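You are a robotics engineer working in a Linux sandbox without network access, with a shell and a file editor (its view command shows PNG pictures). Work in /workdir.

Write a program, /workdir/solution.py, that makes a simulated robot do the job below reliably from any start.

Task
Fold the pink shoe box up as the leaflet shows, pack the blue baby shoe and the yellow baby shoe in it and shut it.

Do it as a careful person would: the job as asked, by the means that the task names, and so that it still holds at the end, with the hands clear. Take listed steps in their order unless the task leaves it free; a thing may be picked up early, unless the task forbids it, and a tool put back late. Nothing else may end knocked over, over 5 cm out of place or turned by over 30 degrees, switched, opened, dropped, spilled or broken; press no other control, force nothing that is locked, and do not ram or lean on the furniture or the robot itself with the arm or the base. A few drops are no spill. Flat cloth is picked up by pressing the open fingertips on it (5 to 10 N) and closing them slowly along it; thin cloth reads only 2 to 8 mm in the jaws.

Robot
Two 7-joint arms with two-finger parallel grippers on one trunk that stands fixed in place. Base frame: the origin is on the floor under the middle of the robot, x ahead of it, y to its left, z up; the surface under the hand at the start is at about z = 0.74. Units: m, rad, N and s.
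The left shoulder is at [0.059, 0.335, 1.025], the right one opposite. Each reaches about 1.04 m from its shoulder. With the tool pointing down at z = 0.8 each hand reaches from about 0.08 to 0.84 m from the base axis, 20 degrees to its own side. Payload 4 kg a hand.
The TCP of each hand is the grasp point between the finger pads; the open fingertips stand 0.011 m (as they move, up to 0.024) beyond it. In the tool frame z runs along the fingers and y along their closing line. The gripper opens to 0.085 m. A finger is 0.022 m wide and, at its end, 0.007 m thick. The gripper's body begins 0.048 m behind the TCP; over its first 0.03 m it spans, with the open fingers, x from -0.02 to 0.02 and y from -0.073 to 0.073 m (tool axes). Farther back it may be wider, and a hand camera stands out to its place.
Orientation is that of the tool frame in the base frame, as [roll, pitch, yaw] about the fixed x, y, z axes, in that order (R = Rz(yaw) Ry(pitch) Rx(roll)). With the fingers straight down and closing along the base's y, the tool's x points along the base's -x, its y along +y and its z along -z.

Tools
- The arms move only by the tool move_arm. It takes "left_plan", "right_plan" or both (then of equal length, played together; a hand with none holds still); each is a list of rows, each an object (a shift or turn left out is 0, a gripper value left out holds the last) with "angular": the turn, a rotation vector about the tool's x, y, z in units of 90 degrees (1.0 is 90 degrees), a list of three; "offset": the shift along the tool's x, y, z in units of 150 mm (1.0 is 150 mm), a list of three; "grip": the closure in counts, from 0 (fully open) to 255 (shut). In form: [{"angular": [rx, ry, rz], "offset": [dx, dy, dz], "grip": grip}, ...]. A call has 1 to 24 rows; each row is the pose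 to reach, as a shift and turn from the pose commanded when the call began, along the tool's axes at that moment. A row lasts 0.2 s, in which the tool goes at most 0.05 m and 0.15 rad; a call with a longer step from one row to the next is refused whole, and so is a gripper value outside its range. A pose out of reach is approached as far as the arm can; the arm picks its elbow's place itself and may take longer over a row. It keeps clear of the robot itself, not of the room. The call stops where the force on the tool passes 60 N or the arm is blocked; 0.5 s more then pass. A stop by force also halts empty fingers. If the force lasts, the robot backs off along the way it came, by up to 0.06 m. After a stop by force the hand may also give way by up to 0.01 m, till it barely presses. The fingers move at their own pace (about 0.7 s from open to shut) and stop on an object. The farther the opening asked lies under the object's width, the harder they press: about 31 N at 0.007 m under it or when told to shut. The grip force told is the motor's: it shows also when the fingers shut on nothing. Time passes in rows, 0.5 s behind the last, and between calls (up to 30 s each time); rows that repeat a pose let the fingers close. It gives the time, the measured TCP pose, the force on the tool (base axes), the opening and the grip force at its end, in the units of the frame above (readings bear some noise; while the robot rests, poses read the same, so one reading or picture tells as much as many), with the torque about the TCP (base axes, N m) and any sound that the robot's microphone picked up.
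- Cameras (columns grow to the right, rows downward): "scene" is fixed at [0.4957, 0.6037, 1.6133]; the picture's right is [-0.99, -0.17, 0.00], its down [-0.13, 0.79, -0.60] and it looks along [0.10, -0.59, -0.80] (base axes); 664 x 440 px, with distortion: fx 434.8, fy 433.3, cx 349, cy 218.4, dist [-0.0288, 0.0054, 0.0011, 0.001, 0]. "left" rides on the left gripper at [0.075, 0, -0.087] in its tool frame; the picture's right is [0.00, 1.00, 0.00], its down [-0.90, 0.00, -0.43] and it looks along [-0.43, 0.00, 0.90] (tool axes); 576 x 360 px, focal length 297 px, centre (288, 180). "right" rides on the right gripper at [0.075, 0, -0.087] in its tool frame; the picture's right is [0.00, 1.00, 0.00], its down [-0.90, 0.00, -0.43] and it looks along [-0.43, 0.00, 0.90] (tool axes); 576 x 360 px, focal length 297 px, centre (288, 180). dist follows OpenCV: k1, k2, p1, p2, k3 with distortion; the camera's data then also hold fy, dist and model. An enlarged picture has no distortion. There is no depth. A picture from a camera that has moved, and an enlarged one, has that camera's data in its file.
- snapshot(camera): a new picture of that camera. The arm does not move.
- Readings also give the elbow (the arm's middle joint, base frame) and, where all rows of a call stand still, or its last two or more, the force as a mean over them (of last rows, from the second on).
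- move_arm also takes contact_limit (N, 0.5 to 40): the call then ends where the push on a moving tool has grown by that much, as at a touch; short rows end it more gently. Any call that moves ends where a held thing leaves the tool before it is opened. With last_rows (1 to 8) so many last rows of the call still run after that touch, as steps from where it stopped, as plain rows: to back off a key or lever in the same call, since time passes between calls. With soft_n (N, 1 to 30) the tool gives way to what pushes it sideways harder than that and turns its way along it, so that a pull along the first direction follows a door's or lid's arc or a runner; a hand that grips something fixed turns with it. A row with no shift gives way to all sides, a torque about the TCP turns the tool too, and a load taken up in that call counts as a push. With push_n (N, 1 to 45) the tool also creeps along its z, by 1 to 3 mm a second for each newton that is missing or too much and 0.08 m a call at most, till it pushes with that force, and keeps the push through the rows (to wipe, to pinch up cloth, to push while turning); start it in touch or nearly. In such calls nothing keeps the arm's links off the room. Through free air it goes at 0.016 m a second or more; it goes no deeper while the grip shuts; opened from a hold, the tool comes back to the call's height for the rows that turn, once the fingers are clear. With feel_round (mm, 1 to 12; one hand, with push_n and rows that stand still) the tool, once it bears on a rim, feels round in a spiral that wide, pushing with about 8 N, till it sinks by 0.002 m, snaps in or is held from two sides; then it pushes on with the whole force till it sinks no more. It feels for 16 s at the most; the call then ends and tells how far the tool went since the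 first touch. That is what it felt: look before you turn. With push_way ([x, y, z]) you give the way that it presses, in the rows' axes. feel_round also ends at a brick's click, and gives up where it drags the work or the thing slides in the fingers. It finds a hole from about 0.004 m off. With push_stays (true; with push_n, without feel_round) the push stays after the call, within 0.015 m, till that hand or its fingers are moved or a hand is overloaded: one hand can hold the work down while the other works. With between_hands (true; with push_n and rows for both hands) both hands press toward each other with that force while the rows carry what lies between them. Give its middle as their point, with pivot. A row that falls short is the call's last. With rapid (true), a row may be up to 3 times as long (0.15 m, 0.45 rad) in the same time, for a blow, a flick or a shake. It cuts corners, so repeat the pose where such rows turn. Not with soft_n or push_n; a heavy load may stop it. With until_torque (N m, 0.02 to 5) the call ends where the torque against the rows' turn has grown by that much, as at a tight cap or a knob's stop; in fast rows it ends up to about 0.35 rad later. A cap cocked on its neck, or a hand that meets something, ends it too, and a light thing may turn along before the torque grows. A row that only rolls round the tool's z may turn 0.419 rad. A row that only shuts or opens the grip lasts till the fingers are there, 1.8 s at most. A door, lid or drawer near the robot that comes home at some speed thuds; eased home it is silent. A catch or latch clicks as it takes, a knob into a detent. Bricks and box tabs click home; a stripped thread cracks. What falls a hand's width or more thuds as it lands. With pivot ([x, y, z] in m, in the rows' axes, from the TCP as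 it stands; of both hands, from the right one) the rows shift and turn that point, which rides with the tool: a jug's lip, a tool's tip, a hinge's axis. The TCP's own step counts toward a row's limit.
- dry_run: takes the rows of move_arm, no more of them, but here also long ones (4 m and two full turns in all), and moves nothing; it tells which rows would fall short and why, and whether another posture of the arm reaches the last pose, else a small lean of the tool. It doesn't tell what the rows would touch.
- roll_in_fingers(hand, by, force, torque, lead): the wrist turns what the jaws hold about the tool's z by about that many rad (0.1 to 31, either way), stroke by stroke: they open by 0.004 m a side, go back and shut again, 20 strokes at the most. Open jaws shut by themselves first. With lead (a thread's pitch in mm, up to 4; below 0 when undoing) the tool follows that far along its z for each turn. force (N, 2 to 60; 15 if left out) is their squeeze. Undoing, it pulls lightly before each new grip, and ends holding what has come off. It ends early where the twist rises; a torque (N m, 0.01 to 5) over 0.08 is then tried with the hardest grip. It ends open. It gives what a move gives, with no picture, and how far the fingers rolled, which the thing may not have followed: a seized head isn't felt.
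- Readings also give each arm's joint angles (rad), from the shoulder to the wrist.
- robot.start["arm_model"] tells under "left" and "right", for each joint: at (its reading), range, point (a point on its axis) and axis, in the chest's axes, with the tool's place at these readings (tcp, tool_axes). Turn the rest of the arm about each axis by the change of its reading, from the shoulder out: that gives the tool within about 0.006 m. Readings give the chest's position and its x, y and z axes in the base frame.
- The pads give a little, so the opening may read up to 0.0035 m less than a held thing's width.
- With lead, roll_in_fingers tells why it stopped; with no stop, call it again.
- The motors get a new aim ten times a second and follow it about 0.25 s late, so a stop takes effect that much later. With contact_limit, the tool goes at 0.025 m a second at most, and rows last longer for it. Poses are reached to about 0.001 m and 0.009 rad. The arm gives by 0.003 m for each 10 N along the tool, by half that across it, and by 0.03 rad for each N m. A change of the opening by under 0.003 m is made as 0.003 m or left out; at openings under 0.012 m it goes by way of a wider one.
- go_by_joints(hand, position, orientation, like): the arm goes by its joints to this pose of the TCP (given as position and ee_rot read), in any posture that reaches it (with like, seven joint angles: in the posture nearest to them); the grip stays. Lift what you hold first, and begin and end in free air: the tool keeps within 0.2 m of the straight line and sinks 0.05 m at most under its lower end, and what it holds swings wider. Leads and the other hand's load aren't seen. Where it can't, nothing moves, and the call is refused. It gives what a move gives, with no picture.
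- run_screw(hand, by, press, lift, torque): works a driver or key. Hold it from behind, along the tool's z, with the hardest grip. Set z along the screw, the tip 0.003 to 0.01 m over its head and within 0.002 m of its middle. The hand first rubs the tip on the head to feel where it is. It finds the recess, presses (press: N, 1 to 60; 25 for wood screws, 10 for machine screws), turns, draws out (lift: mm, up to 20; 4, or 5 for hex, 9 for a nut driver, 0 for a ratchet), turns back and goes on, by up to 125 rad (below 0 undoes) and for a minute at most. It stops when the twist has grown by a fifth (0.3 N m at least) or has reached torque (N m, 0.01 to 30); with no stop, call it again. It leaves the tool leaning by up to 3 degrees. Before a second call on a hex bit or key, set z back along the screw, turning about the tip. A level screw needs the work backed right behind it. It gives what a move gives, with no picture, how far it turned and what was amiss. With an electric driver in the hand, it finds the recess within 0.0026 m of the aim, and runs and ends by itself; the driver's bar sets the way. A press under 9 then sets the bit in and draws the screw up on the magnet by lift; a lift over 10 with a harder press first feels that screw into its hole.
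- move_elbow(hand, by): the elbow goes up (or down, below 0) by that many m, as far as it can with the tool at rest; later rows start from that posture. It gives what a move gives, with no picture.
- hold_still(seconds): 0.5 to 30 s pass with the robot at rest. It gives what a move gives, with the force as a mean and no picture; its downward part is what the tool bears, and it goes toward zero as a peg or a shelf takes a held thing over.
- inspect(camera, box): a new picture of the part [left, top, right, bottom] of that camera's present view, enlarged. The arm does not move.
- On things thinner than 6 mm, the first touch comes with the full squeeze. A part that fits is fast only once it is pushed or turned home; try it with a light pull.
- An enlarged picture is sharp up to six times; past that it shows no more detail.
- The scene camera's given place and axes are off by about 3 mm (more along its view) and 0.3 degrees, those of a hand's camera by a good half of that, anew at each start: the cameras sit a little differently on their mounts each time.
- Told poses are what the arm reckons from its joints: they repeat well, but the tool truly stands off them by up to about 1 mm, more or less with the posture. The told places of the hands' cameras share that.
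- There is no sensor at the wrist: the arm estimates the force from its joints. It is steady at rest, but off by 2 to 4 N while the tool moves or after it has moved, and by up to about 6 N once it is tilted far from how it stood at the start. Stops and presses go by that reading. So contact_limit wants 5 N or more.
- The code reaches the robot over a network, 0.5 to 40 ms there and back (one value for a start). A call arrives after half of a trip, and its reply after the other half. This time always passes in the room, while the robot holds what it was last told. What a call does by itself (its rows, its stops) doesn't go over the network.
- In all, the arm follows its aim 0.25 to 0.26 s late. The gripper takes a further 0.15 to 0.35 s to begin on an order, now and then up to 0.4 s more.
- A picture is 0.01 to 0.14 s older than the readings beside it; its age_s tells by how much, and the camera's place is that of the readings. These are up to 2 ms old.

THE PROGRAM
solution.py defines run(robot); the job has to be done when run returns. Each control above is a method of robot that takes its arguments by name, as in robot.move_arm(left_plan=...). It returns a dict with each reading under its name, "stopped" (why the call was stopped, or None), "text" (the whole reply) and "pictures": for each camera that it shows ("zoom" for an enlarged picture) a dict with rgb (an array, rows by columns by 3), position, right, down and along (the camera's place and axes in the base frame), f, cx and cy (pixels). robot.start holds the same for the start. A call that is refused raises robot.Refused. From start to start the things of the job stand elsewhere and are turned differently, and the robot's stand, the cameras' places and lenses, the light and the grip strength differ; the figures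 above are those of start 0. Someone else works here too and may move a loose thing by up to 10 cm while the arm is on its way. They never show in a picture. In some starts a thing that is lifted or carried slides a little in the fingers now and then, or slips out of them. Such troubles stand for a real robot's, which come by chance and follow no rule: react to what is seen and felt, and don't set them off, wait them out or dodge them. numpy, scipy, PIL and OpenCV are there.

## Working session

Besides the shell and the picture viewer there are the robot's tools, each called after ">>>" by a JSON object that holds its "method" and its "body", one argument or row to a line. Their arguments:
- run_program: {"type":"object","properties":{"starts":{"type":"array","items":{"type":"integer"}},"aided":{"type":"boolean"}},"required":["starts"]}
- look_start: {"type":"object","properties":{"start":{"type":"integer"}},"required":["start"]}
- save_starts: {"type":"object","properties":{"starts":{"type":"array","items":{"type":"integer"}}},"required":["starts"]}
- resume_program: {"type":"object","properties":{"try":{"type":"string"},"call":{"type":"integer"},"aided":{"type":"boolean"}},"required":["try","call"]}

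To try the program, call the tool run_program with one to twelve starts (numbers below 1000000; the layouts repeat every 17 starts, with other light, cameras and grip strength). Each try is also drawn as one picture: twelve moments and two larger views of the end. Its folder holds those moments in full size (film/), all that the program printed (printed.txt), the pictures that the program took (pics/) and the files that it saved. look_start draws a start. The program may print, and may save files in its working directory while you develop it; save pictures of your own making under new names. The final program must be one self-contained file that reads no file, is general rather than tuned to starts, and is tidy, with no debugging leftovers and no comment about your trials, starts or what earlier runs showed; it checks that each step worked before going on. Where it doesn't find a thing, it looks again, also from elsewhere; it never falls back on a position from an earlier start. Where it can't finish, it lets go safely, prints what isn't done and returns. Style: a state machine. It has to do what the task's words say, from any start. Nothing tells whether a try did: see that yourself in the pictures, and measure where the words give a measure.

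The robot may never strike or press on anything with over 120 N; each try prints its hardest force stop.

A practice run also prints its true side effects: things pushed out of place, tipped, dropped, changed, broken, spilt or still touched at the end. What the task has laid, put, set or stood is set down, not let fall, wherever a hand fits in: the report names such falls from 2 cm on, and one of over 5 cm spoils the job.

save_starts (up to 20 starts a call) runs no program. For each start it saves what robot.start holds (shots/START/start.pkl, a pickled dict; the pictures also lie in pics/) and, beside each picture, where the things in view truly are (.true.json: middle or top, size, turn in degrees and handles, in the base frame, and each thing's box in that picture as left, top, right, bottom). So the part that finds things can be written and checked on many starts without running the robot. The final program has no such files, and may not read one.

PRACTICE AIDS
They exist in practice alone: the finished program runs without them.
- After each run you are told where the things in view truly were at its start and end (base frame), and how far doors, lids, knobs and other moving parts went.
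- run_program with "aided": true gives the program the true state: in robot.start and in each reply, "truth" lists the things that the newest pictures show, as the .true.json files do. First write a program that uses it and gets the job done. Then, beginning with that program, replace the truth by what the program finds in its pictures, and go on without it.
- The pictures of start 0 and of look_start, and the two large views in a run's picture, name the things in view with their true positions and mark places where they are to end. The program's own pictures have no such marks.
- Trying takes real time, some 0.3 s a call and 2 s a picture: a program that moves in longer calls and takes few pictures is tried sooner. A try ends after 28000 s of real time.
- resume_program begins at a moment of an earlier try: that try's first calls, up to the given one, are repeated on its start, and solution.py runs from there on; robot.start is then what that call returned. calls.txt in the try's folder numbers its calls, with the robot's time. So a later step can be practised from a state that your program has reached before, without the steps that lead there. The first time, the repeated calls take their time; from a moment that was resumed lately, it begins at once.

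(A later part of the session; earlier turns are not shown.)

>>> {"method": "resume_program", "body": {
  "try": "044_start51",
  "call": 93,
  "aided": true
}}

```text
start 51: the program ran to its end; ended at 230 s after 46 calls; force stops 0; side effects: none; picture: runs/052_start51/film.png
truly, at the start (base frame, m): pink shoe box middle [0.545, -0.054, 0.741], turned -51.0 degrees; blue baby shoe middle [0.525, 0.328, 0.755], turned 90.0 degrees; pink shoe box inside top [0.546, -0.053, 0.743], turned -51.0 degrees; yellow baby shoe middle [0.461, -0.307, 0.755], turned 69.0 degrees; pink shoe box left back ear middle [0.547, 0.104, 0.741], turned to 0.0 degrees (shut 90.0, open 0.0); pink shoe box left lid wing middle [0.631, 0.158, 0.741], turned to 0.0 degrees (shut 90.0, open 0.0); pink shoe box left side middle [0.468, 0.042, 0.741], turned to 0.0 degrees (shut 90.0, open 0.0); pink shoe box inner wall middle [0.42, -0.154, 0.741], turned to 0.0 degrees (shut 90.0, open 0.0); pink shoe box wall top middle [0.443, -0.136, 0.741], turned to -0.0 degrees (shut 90.0, open 0.0); pink shoe box front wall middle [0.466, -0.117, 0.741], turned to -0.0 degrees (shut 90.0, open 0.0); pink shoe box back wall middle [0.624, 0.009, 0.741], turned to -0.0 degrees (shut 90.0, open 0.0); pink shoe box lid middle [0.698, 0.068, 0.741], turned to 0.0 degrees (shut 90.0, open 0.0); pink shoe box right front ear middle [0.544, -0.213, 0.741], turned to -0.0 degrees (shut 90.0, open 0.0); pink shoe box left front ear middle [0.39, -0.02, 0.741], turned to -0.0 degrees (shut 90.0, open 0.0); pink shoe box lid flap middle [0.77, 0.125, 0.741], turned to 0.0 degrees (shut 90.0, open 0.0); pink shoe box right side middle [0.622, -0.15, 0.741], turned to 0.0 degrees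 (shut 90.0, open 0.0)
truly, at the end (base frame, m): pink shoe box middle [0.395, 0.003, 0.741], turned -91.0 degrees; blue baby shoe middle [0.525, 0.328, 0.755], turned 90.0 degrees; pink shoe box inside top [0.397, 0.003, 0.743], turned -91.0 degrees; yellow baby shoe middle [0.461, -0.307, 0.755], turned 69.0 degrees; pink shoe box wall top middle [0.324, 0.004, 0.795], turned to 89.7 degrees (shut 90.0, open 0.0); pink shoe box left front ear middle [0.325, 0.071, 0.768], turned to 89.6 degrees (shut 90.0, open 0.0); pink shoe box inner wall middle [0.328, 0.004, 0.768], turned to 89.5 degrees (shut 90.0, open 0.0); pink shoe box front wall middle [0.32, 0.004, 0.768], turned to 89.5 degrees (shut 90.0, open 0.0); pink shoe box right front ear middle [0.323, -0.064, 0.768], turned to 89.6 degrees (shut 90.0, open 0.0); pink shoe box left side middle [0.396, 0.1, 0.768], turned to 89.2 degrees (shut 90.0, open 0.0); pink shoe box right side middle [0.393, -0.094, 0.768], turned to 89.2 degrees (shut 90.0, open 0.0); pink shoe box left back ear middle [0.469, 0.07, 0.768], turned to 84.4 degrees (shut 90.0, open 0.0); pink shoe box right back ear middle [0.467, -0.066, 0.768], turned to 84.2 degrees (shut 90.0, open 0.0); pink shoe box back wall middle [0.496, 0.001, 0.742], turned to 0.0 degrees (shut 90.0, open 0.0); pink shoe box lid middle [0.591, 0.0, 0.742], turned to -0.0 degrees (shut 90.0, open 0.0); pink shoe box left lid wing middle [0.596, 0.112, 0.742], turned to 0.1 degrees (shut 90.0, open 0.0)
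truly, parts that move: pink shoe box left back ear turns from 90 (shut) to 0 (open) degrees: 0 at the start, 0 to 84.5 on the way, 84.4 at the end; pink shoe box left lid wing turns from 90 (shut) to 0 (open) degrees: 0 at the start, 0 to 0.1 on the way, 0.1 at the end; pink shoe box left side turns from 90 (shut) to 0 (open) degrees: 0 at the start, 0 to 89.9 on the way, 89.2 at the end; pink shoe box inner wall turns from 90 (shut) to 0 (open) degrees: 0 at the start, -0.4 to 108.5 on the way, 89.5 at the end; pink shoe box wall top turns from 90 (shut) to 0 (open) degrees: -0 at the start, -0.7 to 93.8 on the way, 89.7 at the end; pink shoe box front wall turns from 90 (shut) to 0 (open) degrees: -0 at the start, -0.1 to 90.7 on the way, 89.5 at the end; pink shoe box back wall turns from 90 (shut) to 0 (open) degrees: -0 at the start, -0 to 0.2 on the way, 0 at the end; pink shoe box lid turns from 90 (shut) to 0 (open) degrees: 0 at the start, -0.2 to 0 on the way, -0 at the end
```

```bash
cd /workdir; cat $(ls -d runs/* | tail -1)/fine.txt
```

```text
2 tip -194.4 -1.0 gap 0 give -7.1 -0.7 | box 2 FW -0 WT -1 IW -0 ears 84 83
3 tip -178.9 45.2 gap 0 give -5.3 0.3 | box 2 FW 7 WT 22 IW 15 ears 84 83
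4 tip -204.5 1.3 gap 0 give -1.3 -0.2 | box 2 FW 0 WT 5 IW 0 ears 84 83
5 tip -145.3 64.3 gap 0 give -2.1 0.2 | box 2 FW 12 WT 55 IW 15 ears 84 83
6 tip -204.1 5.8 gap 0 give -0.9 -0.2 | box 2 FW 0 WT 24 IW 2 ears 84 83
7 tip -141.6 53.1 gap 0 give -1.5 0.5 | box 3 FW 12 WT 61 IW 13 ears 84 83
8 tip -47.4 58.0 gap 0 give 1.0 2.5 | box 3 FW 83 WT 80 IW 16 ears 97 95
9 tip -37.5 56.9 gap 0 give 0.3 1.4 | box 3 FW 91 WT 79 IW 10 ears 97 97
10 tip -70.5 57.2 gap 67 give 0.4 1.8 | box 3 FW 83 WT 85 IW 12 ears 89 89
11 tip -67.1 43.5 gap 54 give 3.4 4.5 | box 3 FW 83 WT 81 IW 38 ears 89 89
12 tip -62.5 28.0 gap 28 give 1.4 1.7 | box 3 FW 88 WT 81 IW 68 ears 90 90
13 tip -64.0 11.1 gap 33 give -0.1 1.1 | box 3 FW 89 WT 94 IW 65 ears 90 90
14 tip -64.0 11.1 gap 33 give -0.1 0.1 | box 3 FW 89 WT 94 IW 65 ears 90 90
15 tip -68.3 14.0 gap 9 give 0.6 -0.0 | box 3 FW 90 WT 72 IW 108 ears 90 90
16 tip -69.3 13.9 gap 16 give -0.4 -0.1 | box 3 FW 90 WT 74 IW 105 ears 90 90
17 tip -69.3 13.8 gap 16 give -0.4 -0.2 | box 3 FW 90 WT 74 IW 105 ears 90 90
18 tip -69.4 13.9 gap 16 give -0.5 -0.1 | box 3 FW 90 WT 81 IW 98 ears 91 91 click
19 tip -69.6 14.0 gap 16 give -0.6 -0.0 | box 3 FW 90 WT 90 IW 90 ears 90 90 click
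20 tip -69.3 13.8 gap 16 give -0.4 -0.2 | box 3 FW 90 WT 90 IW 90 ears 90 90 click
21 tip -69.0 104.5 gap 30 give -0.1 0.5 | box 3 FW 90 WT 90 IW 90 ears 90 90 click
```

```bash
cd /workdir; ls; ls src; wc -l src/*.py; cat src/mk.sh src/res.sh; cat src/a_base.py
```

```text
my
pics
runs
shots
solution.py
src
src_040
start0
a_base.py
b_vision.py
c_steps.py
d_job.py
dev_collect.py
dev_lib.py
dev_pack.py
dev_wrap.py
mk.sh
r1.py
res.sh
t1.py
x1.py
xlib.py
  224 src/a_base.py
  317 src/b_vision.py
  290 src/c_steps.py
  321 src/d_job.py
   20 src/dev_collect.py
   65 src/dev_lib.py
   15 src/dev_pack.py
   58 src/dev_wrap.py
    8 src/r1.py
   19 src/t1.py
    4 src/x1.py
   23 src/xlib.py
 1364 total
#!/bin/bash
cd /workdir/src; cat a_base.py b_vision.py c_steps.py d_job.py "$@" > ../solution.py; python3 -m pyflakes ../solution.py 2>/dev/null; python3 -c "import ast;ast.parse(open('/workdir/solution.py').read())"
#!/bin/bash
# res.sh RUN N [extra.py]: dev build that resumes with the state saved as stateN.pkl (resume at call N-1); extra.py defines go(job)
cd /workdir/src
python3 - "$1" "$2" > /tmp/res_state.py <<'P'
import sys,pickle,numpy as np
s=pickle.load(open(f'/workdir/runs/{sys.argv[1]}/state{sys.argv[2]}.pkl','rb'))
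def plain(x):
    if isinstance(x,dict): return {k:plain(v) for k,v in x.items()}
    if isinstance(x,set): return sorted(x)
    if isinstance(x,(tuple,list,np.ndarray)): return [plain(v) for v in x]
    return float(x) if isinstance(x,np.floating) else x
print('\nSAVED=',plain(s))
print('''SAVED['mounts']={k:np.array(v) for k,v in SAVED['mounts'].items()}
def go(job):
    job.check('square'); job.run()
def run(robot):
    try:
        job=instrument(Job(robot)); restore(job,SAVED); go(job)
    except Exception: print(traceback.format_exc()[-900:])
''')
P
./mk.sh dev_wrap.py /tmp/res_state.py $3
"""Fold the pink shoe box, pack the two baby shoes in it and shut it.

Lengths are in mm and angles in degrees. The box frame has its origin on the
table under the middle of the box's floor: u runs toward the lid, v to the
left and w up. Paths are written for the left hand and mirrored for the right.

Card springs back, so each crease is bent well past the angle it is to keep.
"""
import re
from collections import Counter
from contextlib import suppress

import cv2
import numpy as np
from scipy.spatial.transform import Rotation

HANDS = ('left', 'right')
SIGN = {'left': 1, 'right': -1}
OTHER = {'left': 'right', 'right': 'left'}
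TABLE_Z = 740.0
FINGER = 10.6  # half the width of a finger
EASY_POSTURE = (-8, 31, -55, 94, 19, 75, 129)  # joint angles with the elbow up and out

# The blank: where its creases and edges lie while it is flat.
SKIN = 1.5  # half the thickness of the card
FLOOR_U, FLOOR_V, SIDE_U = 74.1, 96.5, 70.7
WALL, SIDE, RIDGE, INNER = 53.0, 53.5, 7.0, 50.6
LID, LID_V, WING, FLAP = 138.0, 91.8, 45.2, 44.5
FRONT_END = -(FLOOR_U + WALL + RIDGE + INNER)
LID_START = FLOOR_U + WALL
LID_END = LID_START + LID


class Trouble(Exception):
    """A step did not go as planned and has to be tried again."""


def sin(angle):
    return np.sin(np.radians(angle))


def cos(angle):
    return np.cos(np.radians(angle))


def rotation(vector):
    return Rotation.from_rotvec(np.radians(vector)).as_matrix()


def wrap(angle, start=-180, period=360):
    return (angle - start) % period + start


class Frame:
    """A place on the table with a direction."""

    def __init__(self, x, y, yaw):
        self.origin = np.array([x, y, TABLE_Z])
        self.yaw = yaw
        self.axes = rotation([0, 0, yaw])

    def to_base(self, points):
        return np.asarray(points, float) @ self.axes.T + self.origin

    def to_local(self, points):
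        return (np.asarray(points, float) - self.origin) @ self.axes

    def toward(self, other, share):
        x, y, _ = self.origin + share * (other.origin - self.origin)
        return Frame(x, y, self.yaw + share * (other.yaw - self.yaw))

    def moved(self, u, v):
        return Frame(*self.to_base([u, v, 0])[:2], self.yaw)

    def distance(self, other):
        return np.linalg.norm(self.origin - other.origin)

    def pose(self, hand, tip, heading=180, lean=(0, 0), gap=0):
        """A hand's pose: fingertip x, y, z, heading, lean in x and y, gap.

        The heading is the side its camera is on, the lean the way its wrist
        is tipped, and the gap the opening of its fingers.
        """
        mirror = np.array([1, SIGN[hand], 1])
        lean_x, lean_y, _ = self.axes @ (mirror * [*lean, 0])
        heading = 180 + SIGN[hand] * (heading - 180) + self.yaw
        return np.array([*self.to_base(mirror * tip), heading, lean_x, lean_y, gap])

    def shifted(self, pose, shift):
        return pose + [*(self.axes @ shift), 0, 0, 0, 0]


# ------------------------------------------------------------------- the arms

def finger_reach(gap):
    """How far the fingertips stand beyond the TCP."""
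    return np.sqrt(57.15 ** 2 - (gap / 2 - 5) ** 2) - 32.93


def tool_frame(pose):
    axes = rotation([-pose[5], pose[4], 0]) @ rotation([0, 0, pose[3]]) @ np.diag([1, -1, -1])
    return pose[:3] - axes[:, 2] * finger_reach(pose[6]), axes


def raised(pose, height):
    return np.array([*pose[:2], max(pose[2], TABLE_Z + height), *pose[3:]])


class Arms:
    """Moves both hands through lists of poses and keeps their readings."""

    def __init__(self, robot):
        self.robot = robot
        self.reading = robot.start
        self.clicked = False
        self.aim = {}
        for hand in HANDS:
            self.aim[hand] = self.measured(hand, 180 + SIGN[hand] * 125, self.width(hand))

    def width(self, hand):
        return np.clip(self.reading[hand + '_grip_width'] * 1000, 0, 85)

    def measured(self, hand, near_heading, gap):
        axes = Rotation.from_euler('xyz', self.reading[hand + '_ee_rot']).as_matrix()
        tip = np.array(self.reading[hand + '_position']) * 1000 + axes[:, 2] * finger_reach(gap)
        up = -axes[:, 2]
        spread = max(np.hypot(up[0], up[1]), 1e-9)
        lean = up[:2] / spread * np.degrees(np.arctan2(spread, up[2]))
        side = rotation([-lean[1], lean[0], 0]).T @ axes[:, 0]
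        heading = wrap(np.degrees(np.arctan2(side[1], side[0])), near_heading - 180)
        return np.array([*tip, heading, *lean, gap])

    def actual(self, hand):
        return self.measured(hand, self.aim[hand][3], self.aim[hand][6])

    def give(self, hand):
        """How far the hand is pushed off the place it was sent to."""
        return (self.actual(hand) - self.aim[hand])[:3]

    def rows(self, paths, step, turn):
        """Cuts the paths into rows; the hands pass their n-th poses together."""
        rows = {hand: [] for hand in paths}
        here = {hand: self.aim[hand] for hand in paths}
        for index in range(max(map(len, paths.values()))):
            there = {hand: path[min(index, len(path) - 1)] for hand, path in paths.items()}
            count = 1
            for hand in paths:
                change = there[hand] - here[hand]
                tipping = np.hypot(change[4], change[5])
                count = max(count, (np.linalg.norm(change[:3]) + 0.42 * tipping) / step,
                            1.1 * np.hypot(change[3], tipping) / turn)
            count = int(np.ceil(count - 1e-6))
            for hand in paths:
                rows[hand] += list(np.linspace(here[hand], there[hand], count + 1)[1:])
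            here = there
        return rows

    def plan(self, hand, rows):
        start, start_axes = tool_frame(self.aim[hand])
        plan = []
        for pose in rows:
            place, axes = tool_frame(pose)
            turn = Rotation.from_matrix(start_axes.T @ axes).as_rotvec()
            plan.append({'offset': ((place - start) @ start_axes / 150).tolist(),
                         'angular': (turn / (np.pi / 2)).tolist(),
                         'grip': int(np.clip(round(255 - 3 * pose[6]), 0, 255))})
        return plan

    def move(self, paths, step=40, turn=8, touch=None, carrying=False):
        """Plays the paths at `step` mm and `turn` degrees a row at the most.

        With `touch` (N) it ends at a contact and then returns True.
        """
        rows = self.rows(paths, step, turn)
        while all(rows.values()):
            options = {hand + '_plan': self.plan(hand, part[:24]) for hand, part in rows.items()}
            if step > 48 or turn > 8.5:
                options['rapid'] = True
            if touch:
                options['contact_limit'] = touch
            self.note(self.robot.move_arm(**options))
            wanted = dict(self.aim)
            self.aim.update({hand: part[:24][-1] for hand, part in rows.items()})
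            stop, text = self.reading['stopped'], self.reading['text']
            if not stop and 'out of reach' not in text:
                rows = {hand: part[24:] for hand, part in rows.items()}
                continue
            self.aim.update({hand: self.actual(hand) for hand in HANDS if stop or f'{hand} hand out of reach' in text})
            if stop and 'left the tool' in stop and not carrying:
                done = int(re.search(r'stopped in row (\d+)', text).group(1)) - 1
                rest = {hand: rows[hand][done:] if hand in rows else [wanted[hand]] for hand in HANDS}
                rows = self.rows(rest, max(step, 20), turn)
            elif stop and touch and 'left the tool' not in stop:
                return True
            else:
                raise Trouble(stop or 'a pose is out of reach')
        return False

    def travel(self, goals, height):
        """Takes the hands over their goals, no lower than `height` on the way."""
        if any(self.aim[hand][2] < TABLE_Z + height - 5 for hand in goals):
            self.move({hand: [raised(self.aim[hand], height)] for hand in goals})
        self.move({hand: [raised(goal, height)] * 2 for hand, goal in goals.items()}, step=70, turn=20)

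    def settle(self, hand, slack):
        """Turning a hand drags its elbow round; this takes it out of the other arm's way again.

        It also brings a hand in free air exactly to its aim.
        """
        dragged = np.degrees(self.reading[hand + '_joint angles'][2]) - EASY_POSTURE[2]
        if abs(dragged) > slack or np.linalg.norm(self.give(hand)) > 2:
            place, axes = tool_frame(self.aim[hand])
            like = [*EASY_POSTURE[:6], EASY_POSTURE[6] - SIGN[hand] * (self.aim[hand][3] - 180)]
            with suppress(self.robot.Refused):
                self.note(self.robot.go_by_joints(
                    hand=hand, position=(place / 1000).tolist(), like=np.radians(like).tolist(),
                    orientation=Rotation.from_matrix(axes).as_euler('xyz').tolist()))

    def wait(self, seconds):
        self.note(self.robot.hold_still(seconds=seconds))

    def note(self, reading):
        self.reading = reading
        self.clicked |= bool(re.search(r'heard:.*click', reading['text']))
```

```bash
cd /workdir; cat src/c_steps.py
```

```text
# ---------------------------------------------------------------- the folding

def back_and_up(angle):
    """The u, w direction of a front panel that is folded up by this angle."""
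    return np.array([-cos(angle), sin(angle)])


def on_inner_wall(front, slope, along):
    """A point on the inner wall's outside; `slope` is the sum of the three folds."""
    ridge = min(front + 82, front + 0.85 * (slope - front))
    return ([-FLOOR_U, SKIN] + WALL * back_and_up(front) + RIDGE * back_and_up(ridge)
            + (along - RIDGE) * back_and_up(slope) + SKIN * back_and_up(slope - 90))


ROLLED_OVER = on_inner_wall(84, 180, 42) - [0, 2]


def on_lid(back, slope, along, inward=0):
    """A u, w point beside the lid; `slope` is the sum of the two folds."""
    return np.array([FLOOR_U + WALL * cos(back) + along * cos(slope) - inward * sin(slope),
                     SKIN + WALL * sin(back) + along * sin(slope) + inward * cos(slope)])


class Folder:
    """The motions that work on the box, which stands at `box`."""

    def __init__(self, arms, box, confirm):
        self.arms = arms
        self.box = box
        self.confirm = confirm

    def approach(self, goals, height=100):
        """Hovers, makes sure that the box is still there, and goes down."""
        self.arms.travel(goals, height)
        for hand in goals:
            self.arms.settle(hand, 70)
        self.confirm()
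        self.arms.move({hand: [goal] for hand, goal in goals.items()})

    def hold_and_approach(self, hand, goal, spot, heading=180, lean=(0, 10), depth=9, height=100):
        """Brings a hand to its goal; the other one pins the card to the table."""
        holder = OTHER[hand]
        self.approach({hand: goal, holder: self.box.pose(holder, (*spot, 14), heading, lean)}, height)
        held = self.box.pose(holder, (*spot, -depth), heading, lean)
        self.arms.move({holder: [held]}, step=7)
        if abs(self.arms.give(holder)[2] - depth - 2 * SKIN - FINGER * sin(abs(lean[0]))) > 5:
            raise Trouble('the holding hand is not on the card')
        return held

    def slide_to(self, goal, standing, height):
        """Slides the card to the goal between both hands; `standing` names the sides that are up."""
        def beside(frame, hand, out, w=-0.3):
            edge, lean = (FLOOR_V + SKIN, 14) if hand in standing else (FLOOR_V + SIDE, 0)
            tip = (0, edge + FINGER * cos(lean) + out + max(w, 0) * sin(lean), w)
            return frame.pose(hand, tip, 270, (0, lean), 70)

        start = self.box
        count = int(max(abs(goal.yaw - start.yaw) / 3, start.distance(goal) / 15)) + 1
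        way = [start.toward(goal, share) for share in np.linspace(0, 1, count + 1)]
        self.approach({hand: beside(start, hand, 12, 15) for hand in HANDS}, height)
        self.arms.move({hand: [beside(start, hand, out) for out in (12, -4, -4)] for hand in HANDS}, step=6)
        self.arms.move({hand: [beside(frame, hand, -4) for frame in way]
                        + [beside(goal, hand, out) for out in (-4, -1, 5)]
                        + [beside(goal, hand, 5, 20)] for hand in HANDS})

    def fold_over(self, hand, u, hinge, width, top, spot):
        """Prises a panel up by its edge, gets under it and lays it over to `top`."""
        def edge(out, w, lean):
            tip = (u, hinge + out + FINGER * cos(lean), w - FINGER * sin(lean))
            return self.box.pose(hand, tip, 270, (0, lean))

        def arc(angle, radius, under, lean):
            return edge(radius * cos(angle) + under * sin(angle),
                        SKIN + radius * sin(angle) - under * cos(angle), lean)

        radius = width - 9
        self.hold_and_approach(hand, edge(width + 8, 10, 0), spot)
        prise = [arc(angle, radius, max(-0.2, 1.8 - angle / 5), 0) for angle in range(5, 61, 5)]
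        self.arms.move({hand: [edge(width + 8, -0.5, 0), edge(radius, -0.5, 0)] + prise}, step=6)
        self.arms.move({hand: [arc(55, width + 4.5, 4, 0), edge(width + 6, 25, 12), edge(width + 6, 10.5, 25),
                               edge(width - 8, 10.5, 25), arc(40, radius, SKIN, 35)]}, step=12)
        over = [arc(angle, radius, SKIN, min(35, 73.5 - 0.35 * angle))
                for angle in [*range(50, top - 5, 12), top]]
        self.arms.move({hand: over}, step=12)
        self.arms.wait(5)
        self.arms.move({hand: over[-2:3:-2] + [arc(75, radius, 6, 35)]}, step=25)

    def fold_side(self, hand):
        self.fold_over(hand, -25, FLOOR_V, SIDE, 153, (30, 35))

    def fold_wing(self, hand):
        self.fold_over(hand, 218, LID_V, WING, 165, (158, 40))

    def fold_ears(self, hand, ears):
        """Swings ears in, each lying loosely between the jaws.

        `ears` lists their ends of the side (-1 front, 1 back) and angles.
        """
        def around(end, angle, gap, w=21.5, push=0):
            tip = (end * (SIDE_U + 45 * cos(angle)), FLOOR_V + 0.4 - 45 * sin(angle) - push, w)
            return self.box.pose(hand, tip, 270 + end * (90 - angle), (0, 1), gap)

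        for number, (end, angle) in enumerate(ears):
            start = around(end, angle + 4, 44)
            if number == 0:
                self.hold_and_approach(hand, raised(start, 75), (240, 65), 180, (8, 12), 5)
            else:
                self.arms.travel({hand: start}, 75)
            self.arms.move({hand: [start]})
            swing = [around(end, a, 7) for a in [angle + 6] * 4 + [*np.linspace(angle + 12, 150, 11), 150]]
            self.arms.move({hand: swing}, step=50, turn=20)
            self.arms.wait(3.5)
            back = [around(end, a, 7, push=push) for a, push in ((135, 0), (120, 1), (105, 2), (92, 2), (92, 2))]
            self.arms.move({hand: back + [around(end, 90, 24, push=2)] * 4 + [around(end, 90, 24, 76)]},
                           step=50, turn=20)

    def hold_for_front(self, hand, goal):
        return self.hold_and_approach(hand, goal, (26, 27), 360, (28, 0), 11, 120)

    def astride(self, hand, point, gap, lean=0):
        """The jaws stand across the front wall, the inner fingertip at this u, w point."""
        return self.box.pose(hand, (point[0] - gap / 2, 32, point[1]), 270, (0, lean), gap)

    def raise_front(self, hand):
        """Prises the front edge up in three strokes, each with the finger further under it."""
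        def face(point, v=20):
            return self.box.pose(hand, (point[0] - FINGER, v, max(point[1], -0.3)))

        def stroke(under, way, v=20):
            return [face(on_inner_wall(front, slope, RIDGE + INNER) + [lead, -under], v) for front, slope, lead in way]

        def back_off(w):
            return [face((FRONT_END - 8, height)) for height in (self.arms.aim[hand][2] - TABLE_Z, w)]

        move, holder = self.arms.move, OTHER[hand]
        held = self.hold_for_front(hand, face((FRONT_END - 10, 10)))
        braced = self.box.shifted(held, [-6, 0, 0])
        move({hand: [face((FRONT_END + ahead, w)) for ahead, w in ((-10, 1.5), (-2, 1.5), (1, 0), (8, -0.3))],
              holder: [held, held, held, braced]}, step=5)
        felt = 7.2 + self.arms.give(hand)[0]
        if abs(felt) < 5:
            self.box = self.box.moved(felt, 0)
        move({hand: stroke(1.5, ((0, 8, 8), (0, 16, 8.5), (1, 25, 8.5), (4, 35, 7.5), (7, 44, 6.5)))}, step=4)
        move({hand: back_off(1.5), holder: [held]}, step=12)
        move({hand: stroke(3.5, ((0, 5, -1), (0, 5, 6), (0, 16, 7), (2, 28, 6.5), (5, 42, 5.5), (8, 60, 4),
                                 (10, 84, 2.5))), holder: [held] + [braced] * 4 + [held]}, step=5)
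        move({hand: back_off(6)}, step=15)
        move({hand: stroke(18, ((0, 26, 0), (3, 42, 2), (8, 62, 3), (13, 86, 3)), 32)}, step=6)
        move({hand: [face(on_inner_wall(front, front + 78, 40) + 1.5 * back_and_up(front + 168), 32)
                     for front in range(24, 85, 12)] + [face(ROLLED_OVER, 32)]}, step=6)

    def tuck_front(self, hand):
        """Turns the inner wall down over the ears while the outer finger keeps the front wall up."""
        def tuck(front, slope, outer_finger):
            point = ([-FLOOR_U, SKIN] + WALL * back_and_up(front) + RIDGE * back_and_up(front + 70)
                     + 37 * back_and_up(slope) + back_and_up(slope + 90))
            return self.astride(hand, point, point[0] - outer_finger)

        move = self.arms.move
        move({hand: [self.astride(hand, ROLLED_OVER, 0)]})
        move({hand: [self.astride(hand, ROLLED_OVER, gap) for gap in np.linspace(8, ROLLED_OVER[0] + 104, 8)]}, step=5)
        move({hand: [tuck(80, 188, -104), tuck(80, 198, -102), tuck(80, 208, -96)]}, step=5)
        move({hand: [tuck(82, 215, -84), tuck(85, 225, -80), tuck(87, 235, -78)]}, step=5)
        if self.arms.give(hand)[2] > 11:
            raise Trouble('the inner wall is caught on an ear')
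        move({hand: [self.astride(hand, (-48, w), 32) for w in (20, 10)]}, step=5)

    def reach_for_front(self, hand):
        self.hold_for_front(hand, self.astride(hand, (-46, 11), 44))

    def lock_front(self, hand):
        """Pinches the doubled wall, which brings the tabs to their slots, and presses them in."""
        def pinch(gap, lean=20, w=14, u=-69):
            return [self.astride(hand, (u + gap / 2, w), gap, lean)] * 4

        def press(w, v=62):
            return self.box.pose(presser, (-69, v, w), 450, (0, 28))

        move, presser = self.arms.move, OTHER[hand]
        for _ in range(4):
            move({hand: pinch(32, 0, 11, -64)})
            move({hand: pinch(0, 0, 11, -66) * 2 + pinch(0, 0) + pinch(0)}, turn=4)
            if self.arms.width(hand) < 12:
                break
        if not 5 < self.arms.width(hand) < 12:
            raise Trouble('the inner wall is not against the front wall')
        move({hand: pinch(16)[:2],
              presser: [self.box.pose(presser, tip, 360, (28, 0)) for tip in ((35, 27, 30), (60, 40, 90))]})
        move({presser: [self.box.pose(presser, (20, 110, 100), 450, (10, 28)), press(100, 110), press(72)]},
             step=60, turn=18)
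        for attempt in range(4):
            if attempt % 2:
                move({hand: pinch(0)})
            move({presser: [press(64), press(54), press(54)]}, step=5)
            if attempt:
                move({hand: pinch(0) + pinch(16)})
            move({presser: [press(44)] * 8}, step=3)
            move({presser: [press(70)]}, step=10)
            if self.arms.clicked:
                break
        move({hand: pinch(30)[:3] + [self.box.shifted(pinch(30)[0], [0, 20 * SIGN[hand], 90])],
              presser: [press(80, 70)] * 3 + [press(120, 110)]}, step=20)

    def crease_flap(self, hand, top=104):
        """Bends the flap just so far that it stays springy and can hold the lid."""
        def edge(out, w, v):
            return self.box.pose(hand, (LID_END + out + FINGER, v, w), 180, (0, 6))

        def arc(angle, radius, under, v):
            return edge(radius * cos(angle) + under * sin(angle),
                        SKIN + radius * sin(angle) - under * cos(angle), v)

        def hook(angle):
            return edge(FLAP * cos(angle) + SKIN * sin(angle) - 2, FLAP * sin(angle) - 10.5, 60)

        move, holder, radius = self.arms.move, OTHER[hand], FLAP - 9
        held = self.hold_and_approach(hand, edge(FLAP + 8, 10, 30), (139, -15), 180, (-15, 8), 7)
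        prise = [arc(angle, radius, max(-0.2, 1.8 - angle / 5), 30) for angle in range(5, 61, 5)]
        move({hand: [edge(out, -0.3, 30) for out in (FLAP + 8, FLAP, radius)] + prise,
              holder: [held, held, self.box.shifted(held, [6, 0, 0])]}, step=6)
        move({hand: [arc(55, FLAP + 4.5, 4, 30), edge(FLAP + 6, 25, 30), edge(FLAP + 6, 8, 60), edge(FLAP - 4, 8, 60)]
              + [hook(angle) for angle in (35, 50, 65, 80)] + [arc(top, 33, SKIN, 60)], holder: [held]}, step=10)
        self.arms.wait(1)
        move({hand: [hook(70), hook(45), edge(38, 60, 60)]}, step=25)

    def raise_back(self, hand, start, top=84, lean=17):
        """Lifts the lid by a wing, which stands the back wall up."""
        def on_wing(back, gap, away=0):
            u, w = on_lid(back, back, 80 + away * sin(lean), 18 + away * cos(lean))
            return self.box.pose(hand, (u, LID_V - SKIN - 0.06 * away, w), 180, (lean - back, -4), gap)

        move = self.arms.move
        self.hold_and_approach(hand, on_wing(start, 36, 45), (-30, 30), 180, (-6, 8))
        move({hand: [on_wing(start, 36)] + [on_wing(start, 0)] * 5}, step=15)
        move({hand: [on_wing(back, 0) for back in np.linspace(start, top, 13)]}, step=25)
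        self.arms.wait(4)
        move({hand: [on_wing(back, 0) for back in np.linspace(top, 44, 5)]
              + [on_wing(44, 36)] * 4 + [on_wing(44, 36, 50)]}, step=25)

    def shut_lid(self, hand, start, height, gap=84, v=38):
        """One hand swings the lid over; the other stops the box and tucks the flap in."""
        def across(lean):
            return np.array([cos(lean), -sin(lean)])

        def finger(point, lean, spin=0):
            half = gap / 2 + 3
            u, w = point + half * sin(spin) * across(lean)
            return self.box.pose(hand, (u, v - half * cos(spin), w), 180 + spin, (lean, 0), gap)

        def behind(back, overlap, lean, clear=-1):
            corner = on_lid(back, back, LID, -SKIN)
            return finger(corner + (FINGER + clear) * across(lean) + overlap * across(lean + 90), lean)

        def push(slope, along, lean, spin=0):
            thickness = FINGER * cos(spin) + 3.5 * sin(spin)
            return finger(on_lid(90, slope, along, -SKIN) + thickness * across(lean), lean, spin)

        def clamp(ajar):
            return finger([FLOOR_U + SKIN, 42] - (gap + 3) * across(ajar + 8), ajar + 8, 90)

        def front(u, w, lean):
            return self.box.pose(helper, (u - FINGER * cos(lean), 0, w - FINGER * sin(lean)), 180, (-lean, 0), 76)

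        def on_flap(ajar, bend, push_in=0):
            slope = 180 - ajar + bend
            point = on_lid(90, 180 - ajar, LID) + 26 * across(-slope) + SKIN * across(90 - slope)
            return front(*(point + push_in * across(ajar - 15)), 15)

        move, helper, wall = self.arms.move, OTHER[hand], -FLOOR_U - SKIN
        self.approach({helper: front(wall - 14, 40, 35), hand: behind(start, 22, -5, 24)}, height)
        move({helper: [front(wall, 40, 35)], hand: [behind(start, 22, 0, 14)]}, step=10)
        move({hand: [behind(*way) for way in np.linspace((start, 22, 0), (70, 15, 14), 5)]}, step=15)
        move({hand: [behind(80, 17, 18), push(92, 116, 22), push(98, 104, 26), push(104, 92, 30),
                     push(110, 84, 32), push(118, 82, 34)]}, step=15)
        move({hand: [push(118 + k, 82, 34, 15 * k) for k in range(1, 7)]}, step=25)
        move({hand: [push(134, 82, 34, 90), push(144, 82, 34, 90), clamp(26)]}, step=15)
        move({helper: [front(-112, 50, 35), front(-118, 100, 25), front(-105, 135, 15)]}, step=25)
        move({helper: [on_flap(26, bend, 0.15 * max(0, bend - 60))
                       for bend in (20, 40, 55, 65, 75, 85, 95, 102, 108)]}, step=8)
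        move({hand: [clamp(ajar) for ajar in (22, 18, 14)],
              helper: [on_flap(ajar, 108, 7) for ajar in (23, 19, 15)]}, step=6)
        move({helper: [on_flap(15, 108, -8), front(-115, 70, 15)]}, step=10)
        move({hand: [clamp(8), clamp(4)]}, step=5)
        if self.arms.give(hand)[2] > 3.5:
            raise Trouble('the flap is not inside the front wall')
        move({hand: [clamp(0), clamp(-4)]}, step=5)
        self.arms.wait(8)
        move({hand: [self.box.shifted(clamp(-4), shift) for shift in ([3, 0, 9], [8, 0, 40])]}, step=6)
```

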